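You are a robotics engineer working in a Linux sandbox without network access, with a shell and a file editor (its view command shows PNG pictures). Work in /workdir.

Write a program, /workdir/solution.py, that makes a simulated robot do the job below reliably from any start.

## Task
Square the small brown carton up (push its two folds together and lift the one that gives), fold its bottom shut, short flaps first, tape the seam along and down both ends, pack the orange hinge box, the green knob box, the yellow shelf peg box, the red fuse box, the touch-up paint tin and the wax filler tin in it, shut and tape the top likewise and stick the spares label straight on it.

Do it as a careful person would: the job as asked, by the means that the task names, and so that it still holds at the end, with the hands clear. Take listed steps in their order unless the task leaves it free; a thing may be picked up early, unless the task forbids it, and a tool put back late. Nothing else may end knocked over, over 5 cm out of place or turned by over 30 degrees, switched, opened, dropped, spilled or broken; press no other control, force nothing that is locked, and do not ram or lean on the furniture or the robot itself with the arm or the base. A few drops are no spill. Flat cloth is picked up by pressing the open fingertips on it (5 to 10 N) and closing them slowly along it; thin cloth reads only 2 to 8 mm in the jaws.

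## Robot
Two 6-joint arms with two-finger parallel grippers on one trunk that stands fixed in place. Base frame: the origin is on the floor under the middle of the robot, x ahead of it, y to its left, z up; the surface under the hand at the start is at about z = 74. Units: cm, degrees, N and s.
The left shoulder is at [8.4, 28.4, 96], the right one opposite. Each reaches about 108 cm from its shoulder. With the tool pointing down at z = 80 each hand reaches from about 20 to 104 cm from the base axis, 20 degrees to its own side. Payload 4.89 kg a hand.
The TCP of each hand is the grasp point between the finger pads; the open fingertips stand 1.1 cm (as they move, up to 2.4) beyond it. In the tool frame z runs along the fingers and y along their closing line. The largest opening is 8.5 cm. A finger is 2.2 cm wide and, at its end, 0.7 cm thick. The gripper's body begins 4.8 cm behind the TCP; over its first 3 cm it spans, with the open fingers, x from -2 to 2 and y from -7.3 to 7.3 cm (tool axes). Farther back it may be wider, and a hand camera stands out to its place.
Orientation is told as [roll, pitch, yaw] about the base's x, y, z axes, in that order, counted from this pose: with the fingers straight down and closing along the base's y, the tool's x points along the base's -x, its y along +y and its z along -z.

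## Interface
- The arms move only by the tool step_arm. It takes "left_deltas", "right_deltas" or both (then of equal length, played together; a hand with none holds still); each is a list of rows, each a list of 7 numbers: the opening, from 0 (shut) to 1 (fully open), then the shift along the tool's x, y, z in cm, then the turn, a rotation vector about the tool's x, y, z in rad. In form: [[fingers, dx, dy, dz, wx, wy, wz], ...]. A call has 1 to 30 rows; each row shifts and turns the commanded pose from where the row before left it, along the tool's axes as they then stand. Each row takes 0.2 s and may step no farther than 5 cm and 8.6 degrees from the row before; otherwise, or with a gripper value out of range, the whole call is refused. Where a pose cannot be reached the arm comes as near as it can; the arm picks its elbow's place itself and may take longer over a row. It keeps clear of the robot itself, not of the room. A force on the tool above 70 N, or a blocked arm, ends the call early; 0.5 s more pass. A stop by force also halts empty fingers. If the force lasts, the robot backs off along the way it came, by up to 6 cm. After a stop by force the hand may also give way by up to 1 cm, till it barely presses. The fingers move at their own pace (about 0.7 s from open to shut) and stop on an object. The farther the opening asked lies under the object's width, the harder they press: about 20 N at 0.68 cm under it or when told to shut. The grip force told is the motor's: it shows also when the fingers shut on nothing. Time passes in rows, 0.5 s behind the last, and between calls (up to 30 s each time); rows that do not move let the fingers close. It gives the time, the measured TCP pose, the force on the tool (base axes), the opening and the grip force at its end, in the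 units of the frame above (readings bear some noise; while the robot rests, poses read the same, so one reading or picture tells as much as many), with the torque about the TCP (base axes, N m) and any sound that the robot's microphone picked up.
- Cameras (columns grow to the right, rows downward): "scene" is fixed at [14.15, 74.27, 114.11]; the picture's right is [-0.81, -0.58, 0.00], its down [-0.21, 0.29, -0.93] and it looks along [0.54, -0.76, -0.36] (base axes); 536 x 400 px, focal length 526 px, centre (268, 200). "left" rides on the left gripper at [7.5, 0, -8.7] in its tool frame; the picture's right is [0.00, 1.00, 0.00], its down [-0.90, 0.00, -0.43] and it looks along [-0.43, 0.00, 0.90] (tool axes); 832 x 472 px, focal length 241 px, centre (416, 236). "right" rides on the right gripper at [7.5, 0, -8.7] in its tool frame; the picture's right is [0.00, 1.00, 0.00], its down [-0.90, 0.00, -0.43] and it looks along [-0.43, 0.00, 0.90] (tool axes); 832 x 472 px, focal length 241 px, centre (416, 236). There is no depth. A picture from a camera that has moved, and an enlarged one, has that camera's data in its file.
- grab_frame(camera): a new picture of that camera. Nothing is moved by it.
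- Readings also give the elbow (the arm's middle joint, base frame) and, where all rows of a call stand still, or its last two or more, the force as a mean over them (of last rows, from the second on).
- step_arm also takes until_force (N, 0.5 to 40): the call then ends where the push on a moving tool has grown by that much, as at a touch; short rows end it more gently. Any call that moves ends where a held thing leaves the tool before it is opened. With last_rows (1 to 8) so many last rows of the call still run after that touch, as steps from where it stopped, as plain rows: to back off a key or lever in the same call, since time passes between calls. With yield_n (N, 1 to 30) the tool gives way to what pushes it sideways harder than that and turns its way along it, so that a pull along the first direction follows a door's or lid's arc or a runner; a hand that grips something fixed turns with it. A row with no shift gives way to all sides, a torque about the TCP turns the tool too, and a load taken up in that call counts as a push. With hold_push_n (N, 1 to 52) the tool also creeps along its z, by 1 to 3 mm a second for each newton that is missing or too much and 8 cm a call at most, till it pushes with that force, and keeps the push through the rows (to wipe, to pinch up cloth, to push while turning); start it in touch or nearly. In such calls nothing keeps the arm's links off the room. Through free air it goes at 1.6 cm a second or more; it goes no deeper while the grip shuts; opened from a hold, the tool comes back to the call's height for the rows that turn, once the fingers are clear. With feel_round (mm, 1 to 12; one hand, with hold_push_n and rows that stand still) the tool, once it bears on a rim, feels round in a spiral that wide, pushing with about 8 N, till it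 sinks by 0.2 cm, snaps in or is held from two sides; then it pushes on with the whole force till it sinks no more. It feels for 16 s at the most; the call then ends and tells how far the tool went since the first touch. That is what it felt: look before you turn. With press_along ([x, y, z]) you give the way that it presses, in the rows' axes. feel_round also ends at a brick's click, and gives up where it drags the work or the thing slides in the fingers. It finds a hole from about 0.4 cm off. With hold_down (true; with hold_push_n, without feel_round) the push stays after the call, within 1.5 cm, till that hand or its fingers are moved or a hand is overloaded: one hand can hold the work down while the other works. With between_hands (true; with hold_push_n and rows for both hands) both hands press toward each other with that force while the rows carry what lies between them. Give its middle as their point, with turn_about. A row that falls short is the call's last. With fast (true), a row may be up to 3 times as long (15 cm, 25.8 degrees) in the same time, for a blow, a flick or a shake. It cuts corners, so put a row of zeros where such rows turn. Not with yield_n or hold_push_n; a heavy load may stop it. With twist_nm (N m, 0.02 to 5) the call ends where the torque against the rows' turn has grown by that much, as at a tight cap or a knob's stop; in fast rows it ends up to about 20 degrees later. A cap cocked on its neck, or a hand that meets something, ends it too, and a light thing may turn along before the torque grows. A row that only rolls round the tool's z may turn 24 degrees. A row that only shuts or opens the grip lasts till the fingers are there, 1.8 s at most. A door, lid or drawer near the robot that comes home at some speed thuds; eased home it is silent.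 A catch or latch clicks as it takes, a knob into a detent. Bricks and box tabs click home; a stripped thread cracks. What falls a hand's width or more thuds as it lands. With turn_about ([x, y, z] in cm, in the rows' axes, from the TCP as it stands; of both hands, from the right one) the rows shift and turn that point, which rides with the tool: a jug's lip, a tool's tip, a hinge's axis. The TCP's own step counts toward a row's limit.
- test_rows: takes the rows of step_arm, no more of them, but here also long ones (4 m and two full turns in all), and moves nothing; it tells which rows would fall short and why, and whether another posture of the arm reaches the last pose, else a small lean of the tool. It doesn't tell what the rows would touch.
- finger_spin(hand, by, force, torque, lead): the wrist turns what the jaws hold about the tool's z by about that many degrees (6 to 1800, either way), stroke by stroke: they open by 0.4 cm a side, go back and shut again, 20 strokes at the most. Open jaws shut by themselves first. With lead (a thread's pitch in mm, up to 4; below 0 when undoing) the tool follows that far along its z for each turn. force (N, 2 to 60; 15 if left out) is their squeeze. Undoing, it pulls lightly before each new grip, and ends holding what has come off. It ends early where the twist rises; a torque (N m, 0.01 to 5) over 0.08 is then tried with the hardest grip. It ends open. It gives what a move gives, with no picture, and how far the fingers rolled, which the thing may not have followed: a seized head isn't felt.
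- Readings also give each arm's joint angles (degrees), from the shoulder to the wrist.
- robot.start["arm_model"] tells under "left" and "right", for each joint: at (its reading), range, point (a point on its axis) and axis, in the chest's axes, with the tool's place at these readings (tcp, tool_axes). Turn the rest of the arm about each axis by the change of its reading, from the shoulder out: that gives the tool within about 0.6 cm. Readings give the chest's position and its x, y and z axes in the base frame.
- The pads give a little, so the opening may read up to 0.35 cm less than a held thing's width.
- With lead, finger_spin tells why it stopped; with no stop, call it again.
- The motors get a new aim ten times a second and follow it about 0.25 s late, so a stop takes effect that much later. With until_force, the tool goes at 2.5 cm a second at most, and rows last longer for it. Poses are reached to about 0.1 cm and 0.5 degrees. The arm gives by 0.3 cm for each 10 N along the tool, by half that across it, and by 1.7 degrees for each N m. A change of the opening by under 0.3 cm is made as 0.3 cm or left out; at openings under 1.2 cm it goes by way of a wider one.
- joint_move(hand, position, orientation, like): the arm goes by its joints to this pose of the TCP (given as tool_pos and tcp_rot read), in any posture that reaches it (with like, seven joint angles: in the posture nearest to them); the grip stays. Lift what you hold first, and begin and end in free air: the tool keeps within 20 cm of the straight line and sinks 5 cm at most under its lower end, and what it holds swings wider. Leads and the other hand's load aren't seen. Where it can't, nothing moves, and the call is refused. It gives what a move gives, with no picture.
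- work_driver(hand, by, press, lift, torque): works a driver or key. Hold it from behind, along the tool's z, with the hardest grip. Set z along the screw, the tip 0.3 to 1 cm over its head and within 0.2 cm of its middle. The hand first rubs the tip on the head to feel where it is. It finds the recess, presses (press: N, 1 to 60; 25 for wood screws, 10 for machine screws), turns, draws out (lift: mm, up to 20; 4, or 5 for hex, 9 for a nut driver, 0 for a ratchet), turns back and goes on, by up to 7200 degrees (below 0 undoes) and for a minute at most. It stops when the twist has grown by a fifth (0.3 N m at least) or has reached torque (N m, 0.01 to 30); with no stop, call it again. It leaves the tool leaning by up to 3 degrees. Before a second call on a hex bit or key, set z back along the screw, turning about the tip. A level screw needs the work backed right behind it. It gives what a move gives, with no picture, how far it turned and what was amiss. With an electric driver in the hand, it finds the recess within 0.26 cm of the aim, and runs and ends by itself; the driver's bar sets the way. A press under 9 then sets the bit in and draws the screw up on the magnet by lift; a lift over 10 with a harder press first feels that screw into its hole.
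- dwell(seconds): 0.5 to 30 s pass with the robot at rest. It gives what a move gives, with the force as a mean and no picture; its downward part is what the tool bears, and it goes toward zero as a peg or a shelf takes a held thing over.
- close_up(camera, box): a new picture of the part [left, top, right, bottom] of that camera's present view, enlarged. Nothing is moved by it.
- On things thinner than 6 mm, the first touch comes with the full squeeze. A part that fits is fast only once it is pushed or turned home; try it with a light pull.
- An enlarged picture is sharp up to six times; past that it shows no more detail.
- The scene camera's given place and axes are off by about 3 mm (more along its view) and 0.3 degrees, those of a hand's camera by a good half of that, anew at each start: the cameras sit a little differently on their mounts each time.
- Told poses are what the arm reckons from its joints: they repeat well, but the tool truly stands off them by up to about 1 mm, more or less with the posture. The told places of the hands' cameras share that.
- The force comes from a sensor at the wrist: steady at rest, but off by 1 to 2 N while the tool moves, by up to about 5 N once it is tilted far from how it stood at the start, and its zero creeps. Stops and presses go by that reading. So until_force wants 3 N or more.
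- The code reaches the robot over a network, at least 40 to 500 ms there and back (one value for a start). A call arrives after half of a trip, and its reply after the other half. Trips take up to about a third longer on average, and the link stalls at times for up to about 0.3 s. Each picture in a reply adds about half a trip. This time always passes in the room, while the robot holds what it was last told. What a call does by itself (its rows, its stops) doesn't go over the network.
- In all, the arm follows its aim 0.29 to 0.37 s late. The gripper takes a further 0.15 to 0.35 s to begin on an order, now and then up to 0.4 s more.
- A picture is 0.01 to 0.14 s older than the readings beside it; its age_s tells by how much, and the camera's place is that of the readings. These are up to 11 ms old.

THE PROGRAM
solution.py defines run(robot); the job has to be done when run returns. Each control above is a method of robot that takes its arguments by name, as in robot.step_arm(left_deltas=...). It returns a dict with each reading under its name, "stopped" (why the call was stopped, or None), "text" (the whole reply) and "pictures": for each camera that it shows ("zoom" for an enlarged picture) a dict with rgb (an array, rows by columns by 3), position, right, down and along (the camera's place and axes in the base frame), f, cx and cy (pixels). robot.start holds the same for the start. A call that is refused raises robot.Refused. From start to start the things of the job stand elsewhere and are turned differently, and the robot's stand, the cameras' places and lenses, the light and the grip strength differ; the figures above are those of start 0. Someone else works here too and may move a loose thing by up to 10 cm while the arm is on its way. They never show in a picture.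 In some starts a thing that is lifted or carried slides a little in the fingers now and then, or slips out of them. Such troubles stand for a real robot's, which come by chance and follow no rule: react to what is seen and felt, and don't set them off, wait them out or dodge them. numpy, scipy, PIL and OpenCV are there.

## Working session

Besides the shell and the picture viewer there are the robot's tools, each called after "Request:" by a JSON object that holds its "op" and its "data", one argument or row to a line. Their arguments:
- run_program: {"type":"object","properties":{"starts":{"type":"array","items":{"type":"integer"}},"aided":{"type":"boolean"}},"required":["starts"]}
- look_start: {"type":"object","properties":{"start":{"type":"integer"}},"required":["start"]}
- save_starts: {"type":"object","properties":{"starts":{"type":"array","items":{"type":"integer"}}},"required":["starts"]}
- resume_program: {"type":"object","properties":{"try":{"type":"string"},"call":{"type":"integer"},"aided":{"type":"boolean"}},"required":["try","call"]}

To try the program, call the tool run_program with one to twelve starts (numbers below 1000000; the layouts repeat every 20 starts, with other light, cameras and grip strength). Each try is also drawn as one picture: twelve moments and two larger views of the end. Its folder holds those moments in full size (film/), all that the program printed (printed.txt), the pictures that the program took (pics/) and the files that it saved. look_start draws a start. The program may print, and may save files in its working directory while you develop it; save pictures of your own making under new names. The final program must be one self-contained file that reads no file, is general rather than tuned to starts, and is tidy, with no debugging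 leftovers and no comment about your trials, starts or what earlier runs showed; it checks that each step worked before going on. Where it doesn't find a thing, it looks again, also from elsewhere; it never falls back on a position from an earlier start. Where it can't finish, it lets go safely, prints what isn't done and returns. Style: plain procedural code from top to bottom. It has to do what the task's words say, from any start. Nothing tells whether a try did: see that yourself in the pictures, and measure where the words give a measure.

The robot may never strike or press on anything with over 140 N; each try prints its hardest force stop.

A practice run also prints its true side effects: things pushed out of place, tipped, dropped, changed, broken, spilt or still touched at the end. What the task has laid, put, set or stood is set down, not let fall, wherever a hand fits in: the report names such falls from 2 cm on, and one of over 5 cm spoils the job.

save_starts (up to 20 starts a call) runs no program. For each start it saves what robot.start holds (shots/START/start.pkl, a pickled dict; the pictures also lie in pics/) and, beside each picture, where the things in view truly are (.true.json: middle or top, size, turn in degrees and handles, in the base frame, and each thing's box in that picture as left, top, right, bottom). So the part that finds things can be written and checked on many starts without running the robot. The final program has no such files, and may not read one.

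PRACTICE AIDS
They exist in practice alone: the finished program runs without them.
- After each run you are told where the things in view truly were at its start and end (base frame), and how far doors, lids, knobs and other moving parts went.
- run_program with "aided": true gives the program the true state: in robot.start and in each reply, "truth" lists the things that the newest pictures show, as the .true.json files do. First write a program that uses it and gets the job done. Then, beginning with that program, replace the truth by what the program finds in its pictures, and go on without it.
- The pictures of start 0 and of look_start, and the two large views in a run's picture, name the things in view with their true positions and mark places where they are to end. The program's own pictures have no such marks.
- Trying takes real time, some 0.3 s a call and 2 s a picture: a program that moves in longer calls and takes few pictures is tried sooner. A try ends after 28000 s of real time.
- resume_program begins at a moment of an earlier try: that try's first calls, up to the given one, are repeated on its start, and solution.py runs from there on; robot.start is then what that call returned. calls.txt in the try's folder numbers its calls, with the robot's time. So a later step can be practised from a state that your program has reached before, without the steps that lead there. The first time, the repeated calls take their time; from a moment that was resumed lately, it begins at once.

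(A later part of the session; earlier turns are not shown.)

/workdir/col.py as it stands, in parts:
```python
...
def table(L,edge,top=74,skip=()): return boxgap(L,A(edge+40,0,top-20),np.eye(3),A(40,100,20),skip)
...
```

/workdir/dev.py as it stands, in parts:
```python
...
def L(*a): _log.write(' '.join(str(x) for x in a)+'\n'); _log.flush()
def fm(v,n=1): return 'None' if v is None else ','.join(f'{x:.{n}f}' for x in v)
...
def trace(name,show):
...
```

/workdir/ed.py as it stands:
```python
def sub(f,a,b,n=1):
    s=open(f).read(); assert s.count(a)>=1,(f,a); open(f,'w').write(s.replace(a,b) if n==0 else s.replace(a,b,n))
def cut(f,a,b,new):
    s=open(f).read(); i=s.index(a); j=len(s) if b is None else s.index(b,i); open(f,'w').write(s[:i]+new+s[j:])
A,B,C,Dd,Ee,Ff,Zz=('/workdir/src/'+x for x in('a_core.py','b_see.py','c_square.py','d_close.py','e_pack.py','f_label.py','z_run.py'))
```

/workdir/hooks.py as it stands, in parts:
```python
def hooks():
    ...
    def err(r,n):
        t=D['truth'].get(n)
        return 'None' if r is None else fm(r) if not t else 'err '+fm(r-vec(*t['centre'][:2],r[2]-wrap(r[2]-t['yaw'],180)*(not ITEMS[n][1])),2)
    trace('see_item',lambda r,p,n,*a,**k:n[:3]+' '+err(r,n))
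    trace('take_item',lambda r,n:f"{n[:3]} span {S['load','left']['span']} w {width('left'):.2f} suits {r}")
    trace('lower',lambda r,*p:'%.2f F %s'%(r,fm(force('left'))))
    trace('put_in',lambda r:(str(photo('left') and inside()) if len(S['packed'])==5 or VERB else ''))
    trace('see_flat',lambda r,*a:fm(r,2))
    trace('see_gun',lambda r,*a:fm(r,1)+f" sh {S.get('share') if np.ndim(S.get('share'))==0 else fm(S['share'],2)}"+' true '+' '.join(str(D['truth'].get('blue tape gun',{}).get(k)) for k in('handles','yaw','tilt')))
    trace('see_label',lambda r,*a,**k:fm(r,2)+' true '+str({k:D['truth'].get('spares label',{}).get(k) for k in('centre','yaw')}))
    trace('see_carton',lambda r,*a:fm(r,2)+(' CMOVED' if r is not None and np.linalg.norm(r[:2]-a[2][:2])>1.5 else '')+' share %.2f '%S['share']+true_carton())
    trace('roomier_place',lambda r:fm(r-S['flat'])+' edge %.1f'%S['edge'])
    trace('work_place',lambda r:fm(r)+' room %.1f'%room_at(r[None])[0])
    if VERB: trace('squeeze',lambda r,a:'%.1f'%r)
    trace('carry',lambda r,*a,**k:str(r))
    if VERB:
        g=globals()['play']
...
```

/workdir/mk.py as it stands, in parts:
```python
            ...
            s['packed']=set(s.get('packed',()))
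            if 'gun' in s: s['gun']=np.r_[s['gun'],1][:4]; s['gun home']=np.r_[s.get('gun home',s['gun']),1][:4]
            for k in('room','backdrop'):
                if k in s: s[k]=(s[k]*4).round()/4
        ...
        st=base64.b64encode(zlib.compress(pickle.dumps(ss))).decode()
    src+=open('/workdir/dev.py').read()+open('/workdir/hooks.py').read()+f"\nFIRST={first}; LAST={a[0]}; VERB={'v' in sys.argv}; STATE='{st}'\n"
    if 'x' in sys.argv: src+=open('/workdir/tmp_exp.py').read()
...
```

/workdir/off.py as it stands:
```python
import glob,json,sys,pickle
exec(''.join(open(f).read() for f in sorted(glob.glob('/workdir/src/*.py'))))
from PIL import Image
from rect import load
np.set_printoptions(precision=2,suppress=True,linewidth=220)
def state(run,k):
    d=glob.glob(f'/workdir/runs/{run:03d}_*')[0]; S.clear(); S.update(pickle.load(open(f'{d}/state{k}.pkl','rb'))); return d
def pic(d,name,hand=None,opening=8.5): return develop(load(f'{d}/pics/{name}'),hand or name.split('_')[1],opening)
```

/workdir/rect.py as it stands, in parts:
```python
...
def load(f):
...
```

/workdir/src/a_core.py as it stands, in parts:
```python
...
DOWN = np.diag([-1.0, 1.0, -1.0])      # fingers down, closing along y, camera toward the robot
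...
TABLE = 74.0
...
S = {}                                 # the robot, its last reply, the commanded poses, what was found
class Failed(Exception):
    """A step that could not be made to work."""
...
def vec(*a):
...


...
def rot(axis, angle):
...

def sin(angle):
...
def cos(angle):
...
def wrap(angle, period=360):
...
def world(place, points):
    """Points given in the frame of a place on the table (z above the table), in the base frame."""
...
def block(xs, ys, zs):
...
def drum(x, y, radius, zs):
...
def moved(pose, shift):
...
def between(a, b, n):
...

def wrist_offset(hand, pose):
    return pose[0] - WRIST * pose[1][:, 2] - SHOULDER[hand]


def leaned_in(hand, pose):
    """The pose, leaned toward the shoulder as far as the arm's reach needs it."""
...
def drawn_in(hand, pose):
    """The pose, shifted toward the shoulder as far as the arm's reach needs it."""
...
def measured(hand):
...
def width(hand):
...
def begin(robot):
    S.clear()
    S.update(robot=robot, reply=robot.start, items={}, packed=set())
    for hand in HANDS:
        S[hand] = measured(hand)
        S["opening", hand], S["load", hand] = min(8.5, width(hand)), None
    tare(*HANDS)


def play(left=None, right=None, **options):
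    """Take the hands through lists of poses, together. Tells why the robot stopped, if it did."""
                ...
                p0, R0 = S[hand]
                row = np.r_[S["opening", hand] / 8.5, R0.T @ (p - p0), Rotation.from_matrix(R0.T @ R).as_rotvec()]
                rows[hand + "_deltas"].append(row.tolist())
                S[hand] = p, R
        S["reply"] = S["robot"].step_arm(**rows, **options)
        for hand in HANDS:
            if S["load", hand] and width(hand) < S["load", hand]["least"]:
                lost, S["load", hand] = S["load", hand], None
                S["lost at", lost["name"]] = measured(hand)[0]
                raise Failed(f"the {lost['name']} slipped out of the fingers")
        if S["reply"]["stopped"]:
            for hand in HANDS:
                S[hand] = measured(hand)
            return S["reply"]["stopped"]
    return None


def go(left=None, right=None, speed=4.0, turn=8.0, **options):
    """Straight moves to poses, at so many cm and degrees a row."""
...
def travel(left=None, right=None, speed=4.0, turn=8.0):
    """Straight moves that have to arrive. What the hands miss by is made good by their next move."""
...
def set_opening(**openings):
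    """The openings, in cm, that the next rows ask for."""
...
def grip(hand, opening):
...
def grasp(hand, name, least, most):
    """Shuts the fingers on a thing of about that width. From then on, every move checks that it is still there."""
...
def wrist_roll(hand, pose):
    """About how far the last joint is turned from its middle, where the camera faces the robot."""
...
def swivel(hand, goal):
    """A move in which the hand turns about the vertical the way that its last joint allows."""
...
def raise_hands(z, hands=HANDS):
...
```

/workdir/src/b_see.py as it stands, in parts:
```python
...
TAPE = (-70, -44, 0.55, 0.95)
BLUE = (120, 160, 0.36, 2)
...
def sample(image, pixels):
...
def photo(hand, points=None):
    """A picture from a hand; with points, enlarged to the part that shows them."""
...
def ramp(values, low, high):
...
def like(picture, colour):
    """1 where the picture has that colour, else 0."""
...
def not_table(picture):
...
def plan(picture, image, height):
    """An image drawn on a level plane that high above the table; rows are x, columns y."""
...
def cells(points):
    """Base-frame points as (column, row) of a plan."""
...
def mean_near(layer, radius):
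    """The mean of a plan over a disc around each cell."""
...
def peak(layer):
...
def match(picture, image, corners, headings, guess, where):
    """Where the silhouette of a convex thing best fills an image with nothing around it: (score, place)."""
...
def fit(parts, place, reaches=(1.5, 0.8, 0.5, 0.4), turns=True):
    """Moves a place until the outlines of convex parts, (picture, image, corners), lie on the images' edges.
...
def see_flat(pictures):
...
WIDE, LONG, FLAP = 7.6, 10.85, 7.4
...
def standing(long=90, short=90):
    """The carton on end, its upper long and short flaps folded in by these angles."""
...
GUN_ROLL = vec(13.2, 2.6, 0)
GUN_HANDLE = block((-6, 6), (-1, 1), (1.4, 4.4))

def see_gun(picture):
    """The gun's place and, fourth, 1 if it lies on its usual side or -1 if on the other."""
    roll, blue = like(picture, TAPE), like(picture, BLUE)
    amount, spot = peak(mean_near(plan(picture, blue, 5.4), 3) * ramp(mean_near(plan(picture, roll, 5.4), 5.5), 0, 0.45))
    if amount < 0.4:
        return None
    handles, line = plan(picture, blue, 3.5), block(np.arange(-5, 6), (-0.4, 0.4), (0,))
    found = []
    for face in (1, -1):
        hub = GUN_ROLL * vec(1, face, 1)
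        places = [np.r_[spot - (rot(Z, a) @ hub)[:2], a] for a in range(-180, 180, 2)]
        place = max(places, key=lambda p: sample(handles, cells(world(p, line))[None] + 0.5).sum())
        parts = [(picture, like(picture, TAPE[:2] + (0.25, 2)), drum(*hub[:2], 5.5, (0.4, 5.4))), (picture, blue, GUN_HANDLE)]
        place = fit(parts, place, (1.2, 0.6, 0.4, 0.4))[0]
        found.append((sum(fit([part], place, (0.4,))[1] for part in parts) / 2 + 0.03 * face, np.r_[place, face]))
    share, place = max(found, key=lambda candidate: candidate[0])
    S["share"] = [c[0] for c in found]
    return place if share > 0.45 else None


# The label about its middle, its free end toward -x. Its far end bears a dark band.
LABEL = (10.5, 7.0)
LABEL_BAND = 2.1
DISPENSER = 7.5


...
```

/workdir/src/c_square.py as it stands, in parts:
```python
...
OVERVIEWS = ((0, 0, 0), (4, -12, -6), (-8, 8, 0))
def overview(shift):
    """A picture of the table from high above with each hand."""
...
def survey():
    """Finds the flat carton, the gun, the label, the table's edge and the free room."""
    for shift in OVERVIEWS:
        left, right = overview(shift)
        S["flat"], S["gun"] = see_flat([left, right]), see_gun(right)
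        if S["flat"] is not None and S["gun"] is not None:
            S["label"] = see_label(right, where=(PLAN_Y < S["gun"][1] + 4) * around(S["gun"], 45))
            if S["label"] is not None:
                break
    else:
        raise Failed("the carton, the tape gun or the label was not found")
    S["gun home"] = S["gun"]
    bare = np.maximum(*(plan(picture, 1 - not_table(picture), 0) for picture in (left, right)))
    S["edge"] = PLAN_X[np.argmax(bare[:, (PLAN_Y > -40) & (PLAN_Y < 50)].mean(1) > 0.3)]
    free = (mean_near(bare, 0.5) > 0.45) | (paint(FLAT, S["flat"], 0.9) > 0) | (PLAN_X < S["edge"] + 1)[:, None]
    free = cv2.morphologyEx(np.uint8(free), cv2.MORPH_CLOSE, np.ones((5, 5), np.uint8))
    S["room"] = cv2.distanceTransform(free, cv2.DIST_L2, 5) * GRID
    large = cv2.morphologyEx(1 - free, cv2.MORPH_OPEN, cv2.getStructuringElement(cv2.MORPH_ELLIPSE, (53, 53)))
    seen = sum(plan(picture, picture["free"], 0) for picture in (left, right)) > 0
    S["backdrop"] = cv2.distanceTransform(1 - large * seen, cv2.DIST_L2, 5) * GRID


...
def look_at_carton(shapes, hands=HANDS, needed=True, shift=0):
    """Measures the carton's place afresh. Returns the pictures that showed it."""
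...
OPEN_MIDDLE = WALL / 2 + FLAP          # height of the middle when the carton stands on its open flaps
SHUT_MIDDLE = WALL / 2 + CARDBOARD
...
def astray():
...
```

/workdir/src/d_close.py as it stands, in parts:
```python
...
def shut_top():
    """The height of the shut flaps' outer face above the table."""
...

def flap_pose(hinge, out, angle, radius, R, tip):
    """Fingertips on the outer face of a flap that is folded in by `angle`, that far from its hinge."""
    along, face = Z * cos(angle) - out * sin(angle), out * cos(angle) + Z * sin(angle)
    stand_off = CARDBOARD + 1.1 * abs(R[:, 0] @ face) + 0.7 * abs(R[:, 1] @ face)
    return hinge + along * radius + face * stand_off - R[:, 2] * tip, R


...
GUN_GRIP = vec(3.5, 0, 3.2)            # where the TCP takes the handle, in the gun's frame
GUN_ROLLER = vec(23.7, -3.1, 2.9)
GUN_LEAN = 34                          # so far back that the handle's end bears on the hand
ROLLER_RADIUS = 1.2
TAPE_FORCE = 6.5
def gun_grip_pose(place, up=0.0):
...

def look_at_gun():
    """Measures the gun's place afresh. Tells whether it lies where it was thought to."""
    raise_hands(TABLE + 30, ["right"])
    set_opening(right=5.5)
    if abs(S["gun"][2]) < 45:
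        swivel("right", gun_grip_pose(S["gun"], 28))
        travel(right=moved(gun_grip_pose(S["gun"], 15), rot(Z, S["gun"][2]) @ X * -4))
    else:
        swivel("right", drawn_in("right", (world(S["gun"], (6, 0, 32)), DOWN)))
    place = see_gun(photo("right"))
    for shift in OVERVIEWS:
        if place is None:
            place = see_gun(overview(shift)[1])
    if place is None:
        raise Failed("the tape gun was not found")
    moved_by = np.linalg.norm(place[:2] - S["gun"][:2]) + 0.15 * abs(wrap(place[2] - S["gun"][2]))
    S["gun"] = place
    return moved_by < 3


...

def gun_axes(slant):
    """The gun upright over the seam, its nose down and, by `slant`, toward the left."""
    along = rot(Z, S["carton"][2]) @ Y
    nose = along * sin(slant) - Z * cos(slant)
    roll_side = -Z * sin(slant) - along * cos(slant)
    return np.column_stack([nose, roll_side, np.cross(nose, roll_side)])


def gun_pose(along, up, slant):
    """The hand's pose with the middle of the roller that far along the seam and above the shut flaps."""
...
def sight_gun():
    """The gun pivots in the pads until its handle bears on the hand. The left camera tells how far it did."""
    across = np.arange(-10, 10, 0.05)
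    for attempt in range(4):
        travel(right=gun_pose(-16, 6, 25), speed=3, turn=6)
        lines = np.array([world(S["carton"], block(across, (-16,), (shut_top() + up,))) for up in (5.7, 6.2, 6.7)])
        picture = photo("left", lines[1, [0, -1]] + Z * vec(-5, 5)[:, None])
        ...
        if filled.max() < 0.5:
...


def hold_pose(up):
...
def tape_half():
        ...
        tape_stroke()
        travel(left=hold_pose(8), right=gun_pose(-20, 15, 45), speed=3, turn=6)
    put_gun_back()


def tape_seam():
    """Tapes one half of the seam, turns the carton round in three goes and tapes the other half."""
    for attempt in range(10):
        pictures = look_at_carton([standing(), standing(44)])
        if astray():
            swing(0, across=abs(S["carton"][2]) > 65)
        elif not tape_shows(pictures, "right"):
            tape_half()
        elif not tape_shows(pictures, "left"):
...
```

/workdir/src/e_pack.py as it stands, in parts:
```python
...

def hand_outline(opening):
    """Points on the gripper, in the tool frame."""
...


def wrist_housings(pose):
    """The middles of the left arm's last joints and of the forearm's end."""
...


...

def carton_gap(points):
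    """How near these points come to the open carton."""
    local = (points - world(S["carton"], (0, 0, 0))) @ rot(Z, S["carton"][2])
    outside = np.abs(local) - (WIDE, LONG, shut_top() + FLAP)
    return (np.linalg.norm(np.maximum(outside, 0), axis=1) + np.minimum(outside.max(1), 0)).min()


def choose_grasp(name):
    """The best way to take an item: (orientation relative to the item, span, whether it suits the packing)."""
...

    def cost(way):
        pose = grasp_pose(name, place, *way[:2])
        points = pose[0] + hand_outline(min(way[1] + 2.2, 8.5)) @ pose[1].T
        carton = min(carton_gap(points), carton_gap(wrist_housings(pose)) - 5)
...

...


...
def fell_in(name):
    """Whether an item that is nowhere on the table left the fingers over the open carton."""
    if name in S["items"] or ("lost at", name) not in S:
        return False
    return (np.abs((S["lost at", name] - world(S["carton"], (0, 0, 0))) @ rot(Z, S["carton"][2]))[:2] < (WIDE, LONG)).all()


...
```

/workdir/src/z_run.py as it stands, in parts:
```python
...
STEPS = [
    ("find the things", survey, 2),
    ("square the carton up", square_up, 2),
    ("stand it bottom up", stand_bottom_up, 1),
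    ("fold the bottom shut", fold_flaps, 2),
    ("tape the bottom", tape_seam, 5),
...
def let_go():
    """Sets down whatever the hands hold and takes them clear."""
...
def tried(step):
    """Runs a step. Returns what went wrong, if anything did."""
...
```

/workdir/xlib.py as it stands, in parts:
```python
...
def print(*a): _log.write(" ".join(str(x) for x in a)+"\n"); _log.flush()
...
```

View /workdir/v/a.png

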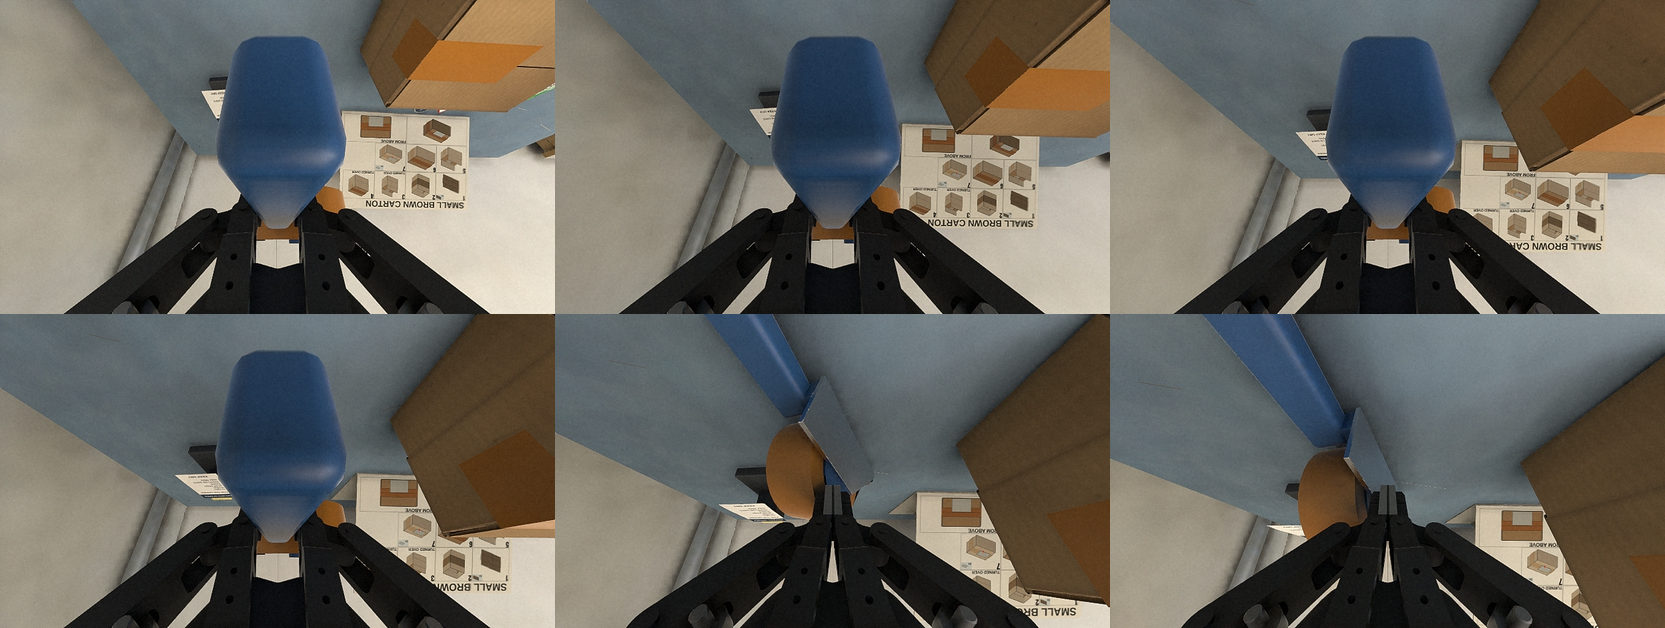

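```bash
cd /workdir
python3 - <<'E'
from ed import *
cut(B,'def see_gun(picture):','\n\n# The label about','''def see_gun(picture):
    """The gun's place and how it lies: "hub up", "covered" (its handle is) or "fallen over". None if it is not seen."""
    roll, blue = like(picture, TAPE), like(picture, BLUE)
    rolls, handles = plan(picture, roll, 5.4), plan(picture, blue, 3.5)
    bodies = mean_near(plan(picture, not_table(picture), 4), 1)

    def share(layer, place, points):
        return sample(layer, cells(world(place, points))[None] + 0.5).mean()

    handle, nose = block(np.arange(-5, 6), (-0.4, 0.4), (0,)), block((20, 22, 23.5), (-2.5,), (0,))
    amount, hub = peak(mean_near(plan(picture, blue, 5.4), 3) * ramp(mean_near(rolls, 5.5), 0.1, 0.45))
    if amount > 0.55:
        places = [np.r_[hub - (rot(Z, a) @ GUN_ROLL)[:2], a] for a in range(-180, 180, 2)]
        place = max(places, key=lambda p: share(handles, p, handle) + 0.5 * share(bodies, p, nose))
        if share(handles, place, handle) < 0.7:
            return place, "covered"
        parts = [(picture, like(picture, TAPE[:2] + (0.25, 2)), drum(*GUN_ROLL[:2], 5.5, (0.4, 5.4))), (picture, blue, GUN_HANDLE)]
        return fit(parts, place, (1.2, 0.6, 0.4, 0.4))[0], "hub up"
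    score, place = match(picture, blue, GUN_HANDLE, range(0, 180, 6), picture["position"], mean_near(rolls, 18) > 0.005)
    if score < 0.55:
        return None
    place = fit([(picture, blue, GUN_HANDLE)], place, (0.8, 0.5))[0]
    ahead, weights = block((8, 10, 13), (0,), (0,)), bodies + 4 * mean_near(rolls, 6)
    return max((np.r_[place[:2], wrap(place[2] + a)] for a in (0, 180)), key=lambda p: share(weights, p, ahead)), "fallen over"
''')
E
cat > t2.py <<'E'
from off import *
import os
for d,k,ns in(('053_start10',4,(189,194,197,200,205,209,213,220,247,252)),('053_start6',4,(92,198,203,205,210,216,296,301,303)),('053_start9',4,())):
    S.clear(); S.update(pickle.load(open(f'runs/{d}/state{k}.pkl','rb')))
    for n in ns:
        f=f'runs/{d}/pics/{n:03d}_right.png'
        if os.path.exists(f): p=pic('runs/'+d,f'{n:03d}_right',opening=5.5); print(d,n,p['position'],see_gun(p))
for d in sorted(glob.glob('runs/05[23]_start*')):
    S.clear(); S.update(pickle.load(open(f'{d}/state1.pkl','rb')))
    r=see_gun(pic(d,'004_right')); print(d[5:],r[1],(r[0]-S['gun'][:3]).round(1),end=' | ')
E
python3 t2.py
```

```text
053_start10 189 [ 47.3  -25.16  95.04] (array([ 57.85, -29.29,  22.52]), 'fallen over')
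053_start10 194 [ 53.25 -18.06 131.38] (array([ 53.95, -30.87,  23.41]), 'fallen over')
053_start10 197 [ 57.24 -30.06 125.38] (array([ 55.  , -30.49,  23.98]), 'fallen over')
053_start10 200 [ 45.24 -10.04 131.44] (array([ 54.55, -30.01,  22.48]), 'fallen over')
053_start10 205 [ 62.9  -20.9  119.98] None
053_start10 209 [ 47.45 -25.12  95.19] (array([ 56.46, -28.67,  21.21]), 'fallen over')
053_start10 213 [ 53.32 -18.17 131.5 ] (array([ 53.26, -29.87,  21.93]), 'fallen over')
053_start10 220 [ 45.27 -10.15 131.49] (array([ 53.9 , -29.15,  21.23]), 'fallen over')
053_start10 247 [ 47.4  -25.13  95.16] None
053_start10 252 [ 53.39 -18.09 131.41] (array([ 51.93, -28.15,  19.84]), 'fallen over')
053_start6 92 [ 48.3  -18.74  95.02] (array([ 59.83, -18.21,   1.89]), 'hub up')
053_start6 198 [ 48.38 -18.84  95.19] (array([ 60.32, -29.99,  28.  ]), 'covered')
053_start6 203 [ 53.48 -18.08 131.56] (array([ 60.87, -30.35,  30.  ]), 'covered')
053_start6 205 [ 62.28 -29.21 114.69] (array([ 61.43, -30.7 ,  32.  ]), 'covered')
053_start6 210 [ 61.46 -28.75 114.75] (array([ 61.43, -30.7 ,  32.  ]), 'covered')
053_start6 216 [ 61.54 -28.54 114.73] (array([ 61.43, -30.7 ,  32.  ]), 'covered')
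053_start6 296 [ 51.34 -36.36  95.19] (array([ 61.12, -30.85,  30.  ]), 'covered')
053_start6 301 [ 53.3  -18.03 131.59] (array([ 60.87, -30.35,  30.  ]), 'covered')
053_start6 303 [ 61.68 -28.91 114.61] (array([ 61.43, -30.7 ,  32.  ]), 'covered')
052_start1 hub up [0. 0. 0.] | 052_start11 hub up [0. 0. 0.] | 052_start12 hub up [0. 0. 0.] | 052_start13 hub up [0. 0. 0.] | 052_start14 hub up [ 0.  0. -0.] | 052_start15 hub up [-0.  0. -0.] | 052_start2 hub up [-0. -0.  0.] | 052_start4 hub up [0. 0. 0.] | 052_start5 hub up [0. 0. 0.] | Traceback (most recent call last):
  File "/workdir/t2.py", line 10, in <module>
    r=see_gun(pic(d,'004_right')); print(d[5:],r[1],(r[0]-S['gun'][:3]).round(1),end=' | ')
              ~~~^^^^^^^^^^^^^^^
  File "/workdir/off.py", line 8, in pic
    def pic(d,name,hand=None,opening=8.5): return develop(load(f'{d}/pics/{name}'),hand or name.split('_')[1],opening)
                                                          ~~~~^^^^^^^^^^^^^^^^^^^^
  File "/workdir/rect.py", line 4, in load
    p=json.load(open(f+'.json')); p={k:np.array(v) for k,v in p.items()}; p['rgb']=np.array(Image.open(f+'.png').convert('RGB')); return p
                ~~~~^^^^^^^^^^^
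FileNotFoundError: [Errno 2] No such file or directory: 'runs/052_start6/pics/004_right.json'
```

```bash
cd /workdir && python3 - <<'E'
from ed import *
# shared clearance helpers
s=open(Ee).read()
i=s.index('def hand_outline'); j=s.index('def wrist_housings'); outline=s[i:j]
s=s[:i]+s[j:]
i=s.index('def carton_gap'); j=s.index('def choose_grasp'); s=s[:i]+s[j:]
open(Ee,'w').write(s)
sub(A,'def wrist_offset(hand, pose):','''def hand_outline(pose, opening):
    """Points on the gripper."""
    y = opening / 2
    points = np.vstack([block((-1.1, 0, 1.1), (-y - 0.7, y + 0.7), (2,)), block((-1.1, 1.1), (-y - 1.3, y + 1.3), (-1,)),
                        block((-1.9, 1.9), (-7.2, 7.2), (-5.5, -9)), block((9.4,), (-2.2, 2.2), (-7.3, -10.5)),
                        block((-6.6,), (-2, 2), (-8, -13)), drum(0, 0, 5.5, (-17,))])
    return pose[0] + points @ pose[1].T


def box_gap(place, sizes, points):
    """How near these points come to a box on the table, given by its half length, half width and height."""
    outside = np.abs((points - world(place, (0, 0, 0))) @ rot(Z, place[2])) - sizes
    return (np.linalg.norm(np.maximum(outside, 0), axis=1) + np.minimum(outside.max(1), 0)).min()


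def wrist_offset(hand, pose):''')
sub(Ee,'pose[0] + hand_outline(min(way[1] + 2.2, 8.5)) @ pose[1].T','hand_outline(pose, min(way[1] + 2.2, 8.5))')
sub(Dd,'def flap_pose(','''def carton_gap(points):
    return box_gap(S["carton"], (WIDE, LONG, shut_top() + FLAP), points)


def flap_pose(''')
sub(C,'''        S["flat"], S["gun"] = see_flat([left, right]), see_gun(right)
        if S["flat"] is not None and S["gun"] is not None:
''','''        S["flat"], (S["gun"], _) = see_flat([left, right]), see_gun(right)
        if S["flat"] is not None and S["gun"] is not None:
''')
sub(B,'''"fallen over". None if it is not seen."""''','''"fallen over". Both may be None."""''')
sub(B,'''    if score < 0.55:
        return None
    place = fit([(picture, blue, GUN_HANDLE)]''','''    if score < 0.55:
        return None, None
    place = fit([(picture, blue, GUN_HANDLE)]''')
cut(Dd,'def look_at_gun():','def gun_axes(','''def gun_gap(points):
    """How near these points come to the gun's neighbours, the carton and the label's dispenser."""
    return min(carton_gap(points), box_gap(S["label"], (6, 3.7, DISPENSER), points))


def look_at_gun():
    """Measures the gun's place afresh. Tells how it lies, or None if it was not where it was thought to be."""
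    raise_hands(TABLE + 30, ["right"])
    set_opening(right=5.5)
    if "tape gun" in S["lost"]:
        swivel("right", drawn_in("right", (world(S["gun"], (7, 0, 38)), DOWN)))
    else:
        swivel("right", gun_grip_pose(S["gun"], 28))
        travel(right=moved(gun_grip_pose(S["gun"], 15), rot(Z, S["gun"][2]) @ X * -4))
    place, lie = see_gun(photo("right"))
    for shift in OVERVIEWS:
        if place is None:
            place, lie = see_gun(overview(shift)[1])
    if place is None:
        raise Failed("the tape gun was not found")
    moved_by = np.linalg.norm(place[:2] - S["gun"][:2]) + 0.15 * abs(wrap(place[2] - S["gun"][2]))
    S["gun"] = place
    return lie if moved_by < 3 else None


def grasp_gun(pose):
    travel(right=moved(pose, Z * 5.5))
    if go(right=pose, speed=1, until_force=8) and S["right"][0][2] > pose[0][2] + 0.8:
        return False
    return grasp("right", "tape gun", 1.5, 3.9)


def drag_gun():
    """Presses on the gun's roll and draws it toward the open table."""
    roll = world(S["gun"], (GUN_ROLL[0], 0, 7.7))
    ways = [rot(Z, S["gun"][2] + angle) @ X * 8 for angle in range(-120, 121, 15)]
    way = max(ways, key=lambda w: min(gun_gap((roll + w)[None]), roll[0] + w[0] - S["edge"] - 4, 96 - roll[0] - w[0]))
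    pose = min((leaned_in("right", (roll, rot(Z, angle) @ DOWN)) for angle in (0, 45, -45, 90, -90)),
               key=lambda p: -min(gun_gap(hand_outline(p, 0)), 2))
    set_opening(right=0)
    travel(right=moved(pose, Z * 8))
    if go(right=moved(pose, -Z), speed=0.5, until_force=5):
        go(right=moved(S["right"], -Z * 0.3))
        go(right=moved(S["right"], way), speed=0.5, until_force=20)


def tip_gun_over(pose):
    """Rolls a gun that stands on edge about its handle, so that it comes to lie flat."""
    nose = rot(Z, S["gun"][2]) @ X
    tipped = max(((pose[0] + Z * 2, rot(nose, angle) @ pose[1]) for angle in (50, -50)),
                 key=lambda p: min(gun_gap(hand_outline(p, 5.5)), 3) - p[1][0, 2])
    go(right=tipped, speed=0.5, turn=4, until_force=20)
    grip("right", 6.5)
    travel(right=moved(S["right"], Z * 3 - S["right"][1][:, 2] * 6), speed=1)


def lay_gun_right(hub_up):
    """Takes a fallen gun by the end of its handle, lets it pivot till it hangs, and lays it down as it lay at first."""
    place, home, end, length = S["gun"], S["gun home"], vec(-3, 0, 2.9), 28.2
    poses = []
    for back, aside in itertools.product((10, 30, -10), (0, 15, -15)):
        R = rot(Z, place[2]) @ rot(X, aside) @ rot(Y, -back) @ DOWN @ rot(Z, 0 if hub_up else 180)
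        p, R = leaned_in("right", (world(place, end + Z * abs(aside) / 25), R))
        roll = wrist_roll("right", (p, R))
        poses.append((p, rot(Z, np.clip(roll, -162, 162) - roll) @ R))
    pose = max(poses, key=lambda p: min(gun_gap(hand_outline(p, 5.5)), 1.5))
    if gun_gap(hand_outline(pose, 5.5)) < 0:
        return drag_gun()
    swivel("right", drawn_in("right", moved(pose, Z * 28)))
    if not grasp_gun(pose):
        return
    if width("right") > 2.65:
        return tip_gun_over(pose)
    travel(right=drawn_in("right", moved(pose, Z * (length + 6))), speed=1.5)
    nose, R = rot(Z, home[2]) @ X, rot(Z, home[2]) @ rot(Y, -42) @ DOWN
    arc = [drawn_in("right", (world(home, end + Z * (length - 2.4) * sin(a)) + nose * length * (1 - cos(a)), R))
           for a in range(90, -1, -3)]
    swivel("right", drawn_in("right", moved(arc[0], Z * 8)))
    travel(right=arc[0], speed=1.5)
    if not play(right=arc[1:-1], until_force=25):
        go(right=moved(arc[-1], -Z * 0.3), speed=0.3, until_force=5)
    grip("right", 5.5)
    S["gun"] = home


def take_gun():
    for attempt in range(10):
        lie = look_at_gun()
        pose = gun_grip_pose(S["gun"])
        if lie is None:
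            continue
        if lie == "hub up" and "tape gun" not in S["lost"]:
            S["gun home"] = S["gun"]
        if lie == "covered":
            drag_gun()
        elif lie == "fallen over" or abs(S["gun"][2]) > 50 or gun_gap(hand_outline(pose, 5.5)) < 0:
            lay_gun_right(lie == "hub up")
        elif grasp_gun(pose):
            travel(right=gun_grip_pose(S["gun"], 4), speed=0.8)
            travel(right=gun_grip_pose(S["gun"], GUN_CARRY), speed=2)
            S["roller"], S["gun lean"] = GUN_ROLLER - GUN_GRIP, GUN_LEAN + 5
            return
    raise Failed("the tape gun could not be picked up")


def put_gun_back():
    S["gun"] = S["gun home"]
    travel(right=gun_grip_pose(S["gun"], GUN_CARRY), speed=3, turn=6)
    if not go(right=gun_grip_pose(S["gun"], 1.5), speed=1.5, until_force=14):
        go(right=gun_grip_pose(S["gun"], -0.6), speed=0.3, until_force=5)
    grip("right", 5.5)
    S["lost"].pop("tape gun", None)
    travel(right=gun_grip_pose(S["gun"], 28))


def tidy_gun():
    """Brings a gun that fell back to its place."""
    if "tape gun" in S["lost"]:
        take_gun()
        put_gun_back()


''')
sub(Dd,'ROLLER_RADIUS = 1.2','GUN_CARRY = 13                         # just clear of the dispenser\nROLLER_RADIUS = 1.2')
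sub(A,'S["lost at", lost["name"]] =','S["lost"][lost["name"]] =')
sub(A,'items={}, packed=set())','items={}, packed=set(), lost={})')
sub(Ee,'("lost at", name) not in S','name not in S["lost"]'); sub(Ee,'S["lost at", name]','S["lost"][name]')
sub('mk.py',"            if 'gun' in s: s['gun']=np.r_[s['gun'],1][:4]; s['gun home']=np.r_[s.get('gun home',s['gun']),1][:4]\n","            if 'gun' in s: s['gun']=s['gun'][:3]; s['gun home']=s.get('gun home',s['gun'])[:3]\n")
sub('hooks.py','''fm(r,1)+f" sh {S.get('share') if np.ndim(S.get('share'))==0 else fm(S['share'],2)}"''','fm(r[0],1)+f" {r[1]}"')
E
cat > t3.py <<'E'
from off import *
G=np.vstack([GUN_HANDLE,drum(13.2,2.6,5.5,(0.4,5.4)),drum(23.7,-3.1,1.2,(0,5.4)),block((6.5,),(-1,5),(0,))])
def pts(pose,lean):
    A=pose[1]@(rot(Y,-lean)@DOWN).T
    return pose[0]+(G-GUN_GRIP)@A.T
def sweep(a,b):
    o=np.full(3,99.)
    for p in between(a,b,30):
        for lean in(32,44):
            P=np.vstack([pts(p,lean),hand_outline(p,2.2)])
            o=np.minimum(o,[box_gap(S['carton'],(WIDE,LONG,shut_top()+5),P),box_gap(S['label'],(6,3.7,7.5),P),P[:,2].min()-TABLE])
    return o.round(0)
seen=set()
for d in sorted(glob.glob('runs/05[23]_start*')):
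    n=int(d.split('start')[1])
    if n in seen: continue
    seen.add(n); S.clear(); S.update(pickle.load(open(f'{d}/state4.pkl','rb'))); S['gun']=S['gun'][:3]
    S['roller'],S['gun lean']=GUN_ROLLER-GUN_GRIP,39
    out=[]
    for S['middle'] in(OPEN_MIDDLE,SHUT_MIDDLE):
        g=gun_grip_pose(S['gun'],13)
        out+=[sweep(g,gun_pose(-16,6,25)),sweep(gun_pose(-20,5,45),g)]
    print(n,'edge',S['edge'],S['work'][:2],S['gun'].round(),'gap %.1f'%gun_gap(hand_outline(gun_grip_pose(S['gun']),5.5)),*out)
E
python3 t3.py
```

```text
1 edge 55.25 [67.25  2.  ] [ 67. -37.   1.] gap 4.2 [ 2.  9. 11.] [6. 7. 9.] [ 2.  9. 10.] [6. 7. 9.]
11 edge 60.25 [72.25  3.  ] [ 75. -32.  -6.] gap 11.4 [ 1.  6. 11.] [5. 4. 9.] [ 2.  6. 10.] [6. 4. 9.]
12 edge 45.25 [63.  3.] [ 61. -30.   0.] gap 13.3 [ 1.  8. 11.] [5. 6. 9.] [ 2.  8. 10.] [6. 6. 9.]
13 edge 60.0 [72.   4.5] [ 70. -19.  -9.] gap 4.6 [ 0.  5. 11.] [3. 3. 9.] [ 1.  5. 11.] [4. 3. 9.]
14 edge 50.0 [63.    7.25] [ 65. -17.   3.] gap 1.6 [-0. 10. 11.] [3. 9. 9.] [ 1. 10. 10.] [4. 6. 9.]
15 edge 60.25 [72.25  3.5 ] [ 77. -22.   4.] gap 1.8 [-0.  9. 11.] [3. 9. 9.] [ 1.  9. 10.] [4. 7. 9.]
2 edge 60.25 [72.25  3.  ] [ 70. -31.   5.] gap 6.2 [ 1. 10. 11.] [5. 9. 9.] [ 2. 10. 10.] [6. 9. 9.]
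4 edge 50.0 [63.  3.] [ 62. -27.   2.] gap 4.4 [ 0.  9. 11.] [4. 7. 9.] [ 1.  8. 10.] [5. 7. 9.]
5 edge 60.0 [72.  3.] [ 75. -26.  13.] gap 5.9 [-0. 12. 10.] [ 4. 12.  9.] [ 1. 12. 10.] [ 5. 11.  9.]
6 edge 50.25 [63.   7.5] [ 60. -18.   3.] gap -0.8 [-0.  9. 11.] [3. 9. 9.] [ 1.  9. 10.] [4. 6. 9.]
8 edge 49.75 [63.  3.] [ 61. -31.   8.] gap 7.4 [ 0. 13. 11.] [ 4. 12.  9.] [ 1. 13. 10.] [ 5. 12.  9.]
9 edge 50.25 [63.  3.] [ 62. -27.   2.] gap 4.2 [ 0.  9. 11.] [4. 7. 9.] [ 1.  8. 10.] [5. 7. 9.]
0 edge 44.75 [63.   -0.75] [ 57. -37.   2.] gap 4.4 [ 1.  9. 11.] [5. 7. 9.] [ 2.  9. 10.] [6. 7. 9.]
10 edge 45.0 [63.  3.] [ 59. -25.   0.] gap 10.5 [ 0.  7. 11.] [4. 5. 9.] [ 1.  7. 10.] [5. 5. 9.]
16 edge 55.0 [67.   9.5] [ 67. -13.  -0.] gap 3.7 [-0. 10. 11.] [ 3. 10.  9.] [ 1. 10. 10.] [4. 6. 9.]
17 edge 50.0 [63.    3.75] [ 62. -19. -14.] gap 4.6 [ 0.  6. 11.] [4. 5. 9.] [ 1.  6. 11.] [5. 5. 9.]
18 edge 50.0 [63.  7.] [ 63. -19.   3.] gap 2.9 [-0.  8. 11.] [3. 7. 9.] [ 1.  8. 10.] [4. 6. 9.]
19 edge 50.5 [63.    3.75] [ 65. -21.  13.] gap 5.9 [-1. 10. 10.] [2. 9. 9.] [ 1. 10. 10.] [3. 9. 9.]
3 edge 55.25 [67.    0.75] [ 67. -37.  -2.] gap 15.5 [ 1.  6. 11.] [6. 4. 9.] [ 2.  6. 10.] [6. 4. 9.]
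7 edge 45.0 [63.  3.] [ 63. -34.  -6.] gap 3.6 [ 1. 11. 11.] [ 6. 10.  9.] [ 2. 11. 10.] [ 6. 10.  9.]
```

```bash
cd /workdir && python3 - <<'E'
from ed import *
sub(Dd,'gun_gap(hand_outline(pose, 5.5)) < 0:\n            lay_gun_right','gun_gap(hand_outline(pose, 5.5)) < -1.2:\n            lay_gun_right')
sub(Dd,'''    for attempt in range(4):
        travel(right=gun_pose(-16, 6, 25), speed=3, turn=6)''','''    travel(right=gun_pose(*BESIDE), speed=3, turn=6)
    for attempt in range(4):
        travel(right=gun_pose(-16, 6, 25), speed=3, turn=6)''')
sub(Dd,'''        travel(left=hold_pose(8), right=gun_pose(-20, 15, 45), speed=3, turn=6)
    put_gun_back()''','''        play(left=[hold_pose(3)], right=[gun_pose(-9, 4, 20)])
        travel(left=hold_pose(8), right=gun_pose(*BESIDE), speed=3, turn=6)
    put_gun_back()''')
sub(Dd,'ROLLER_RADIUS = 1.2','BESIDE = (-21, 4, 45)                  # the gun\'s way to the carton and back leads through here\nROLLER_RADIUS = 1.2')
sub(Dd,'''        pictures = look_at_carton([standing(), standing(44)])
        if astray():''','''        pictures = look_at_carton([standing(), standing(44)])
        if attempt == 0 and "tape gun" in S["lost"]:
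            if tried(tidy_gun):
                let_go()
        elif astray():''')
cut(Dd,'def tidy_gun():','def gun_axes(','''def tidy_gun():
    take_gun()
    put_gun_back()


''')
E
cat > tmp_exp.py <<'E'

import random
def inject():
    p0=play; rng=random.Random(int(S['reply']['left_tool_pos'][0]*1000)+SEED); D.update(drops=0,todo=None)
    def play_(left=None,right=None,**k):
        if D['todo'] is not None and S['load','right'] and right is not None:
            pts=[S['right'][0]]+[p[0] for p in right]; cum=np.cumsum(np.linalg.norm(np.diff(pts,axis=0),axis=1))
            if cum[-1]>D['todo']:
                n=int(np.searchsorted(cum,D['todo']))+1; D['todo']=None; D['drops']+=1
                p0(left=left and list(left)[:n],right=list(right)[:n],**k)
                at=measured('right'); S['opening','right']=3.6
                try: S['load','right']=None; p0(right=[S['right']]*3)
                finally: pass
                S['lost']['tape gun']=at[0]; L('DROP',D['drops'],'#%d'%D['n'],D['tag'],'rel carton',fm(at[0]-world(S['carton'],(0,0,0)),0),'edge',fm([at[0][0]-S['edge']],0))
                raise Failed('injected')
            D['todo']-=cum[-1]
        return p0(left,right,**k)
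    globals()['play']=play_
    h0=tape_half
    def half():
        t0=take_gun
        def tg():
            t0(); D['todo']=rng.uniform(0,175); D['tag']='at %.0f'%D['todo']
        globals()['take_gun']=tg
        try: h0()
        finally: globals()['take_gun']=t0; D['todo']=None
    globals()['tape_half']=half
    s0=tape_shows
    globals()['tape_shows']=lambda p,h: D['drops']>=DROPS or D['fails']>=2
    for n in('drag_gun','tip_gun_over','lay_gun_right'): trace(n,lambda r,*a:'w %.1f'%width('right'))
    g0=grasp_gun
    trace('grasp_gun',lambda r,*a:f"{r} w {width('right'):.2f}")
    d0=tidy_gun; D['fails']=0
    def tidy():
        n=D['n']
        try: d0(); L('RECOVERED in',D['n']-n); D['fails']=0
        except Failed as e: L('NOT RECOVERED',e); D['fails']+=1; raise
    globals()['tidy_gun']=tidy
def exp():
    if 'drops' not in D: inject()
    tape_seam()
STEPS[4]=('exp',exp,14); DROPS=6; SEED=0
E
python3 mk.py 4 x
```

```text
(no output)
```

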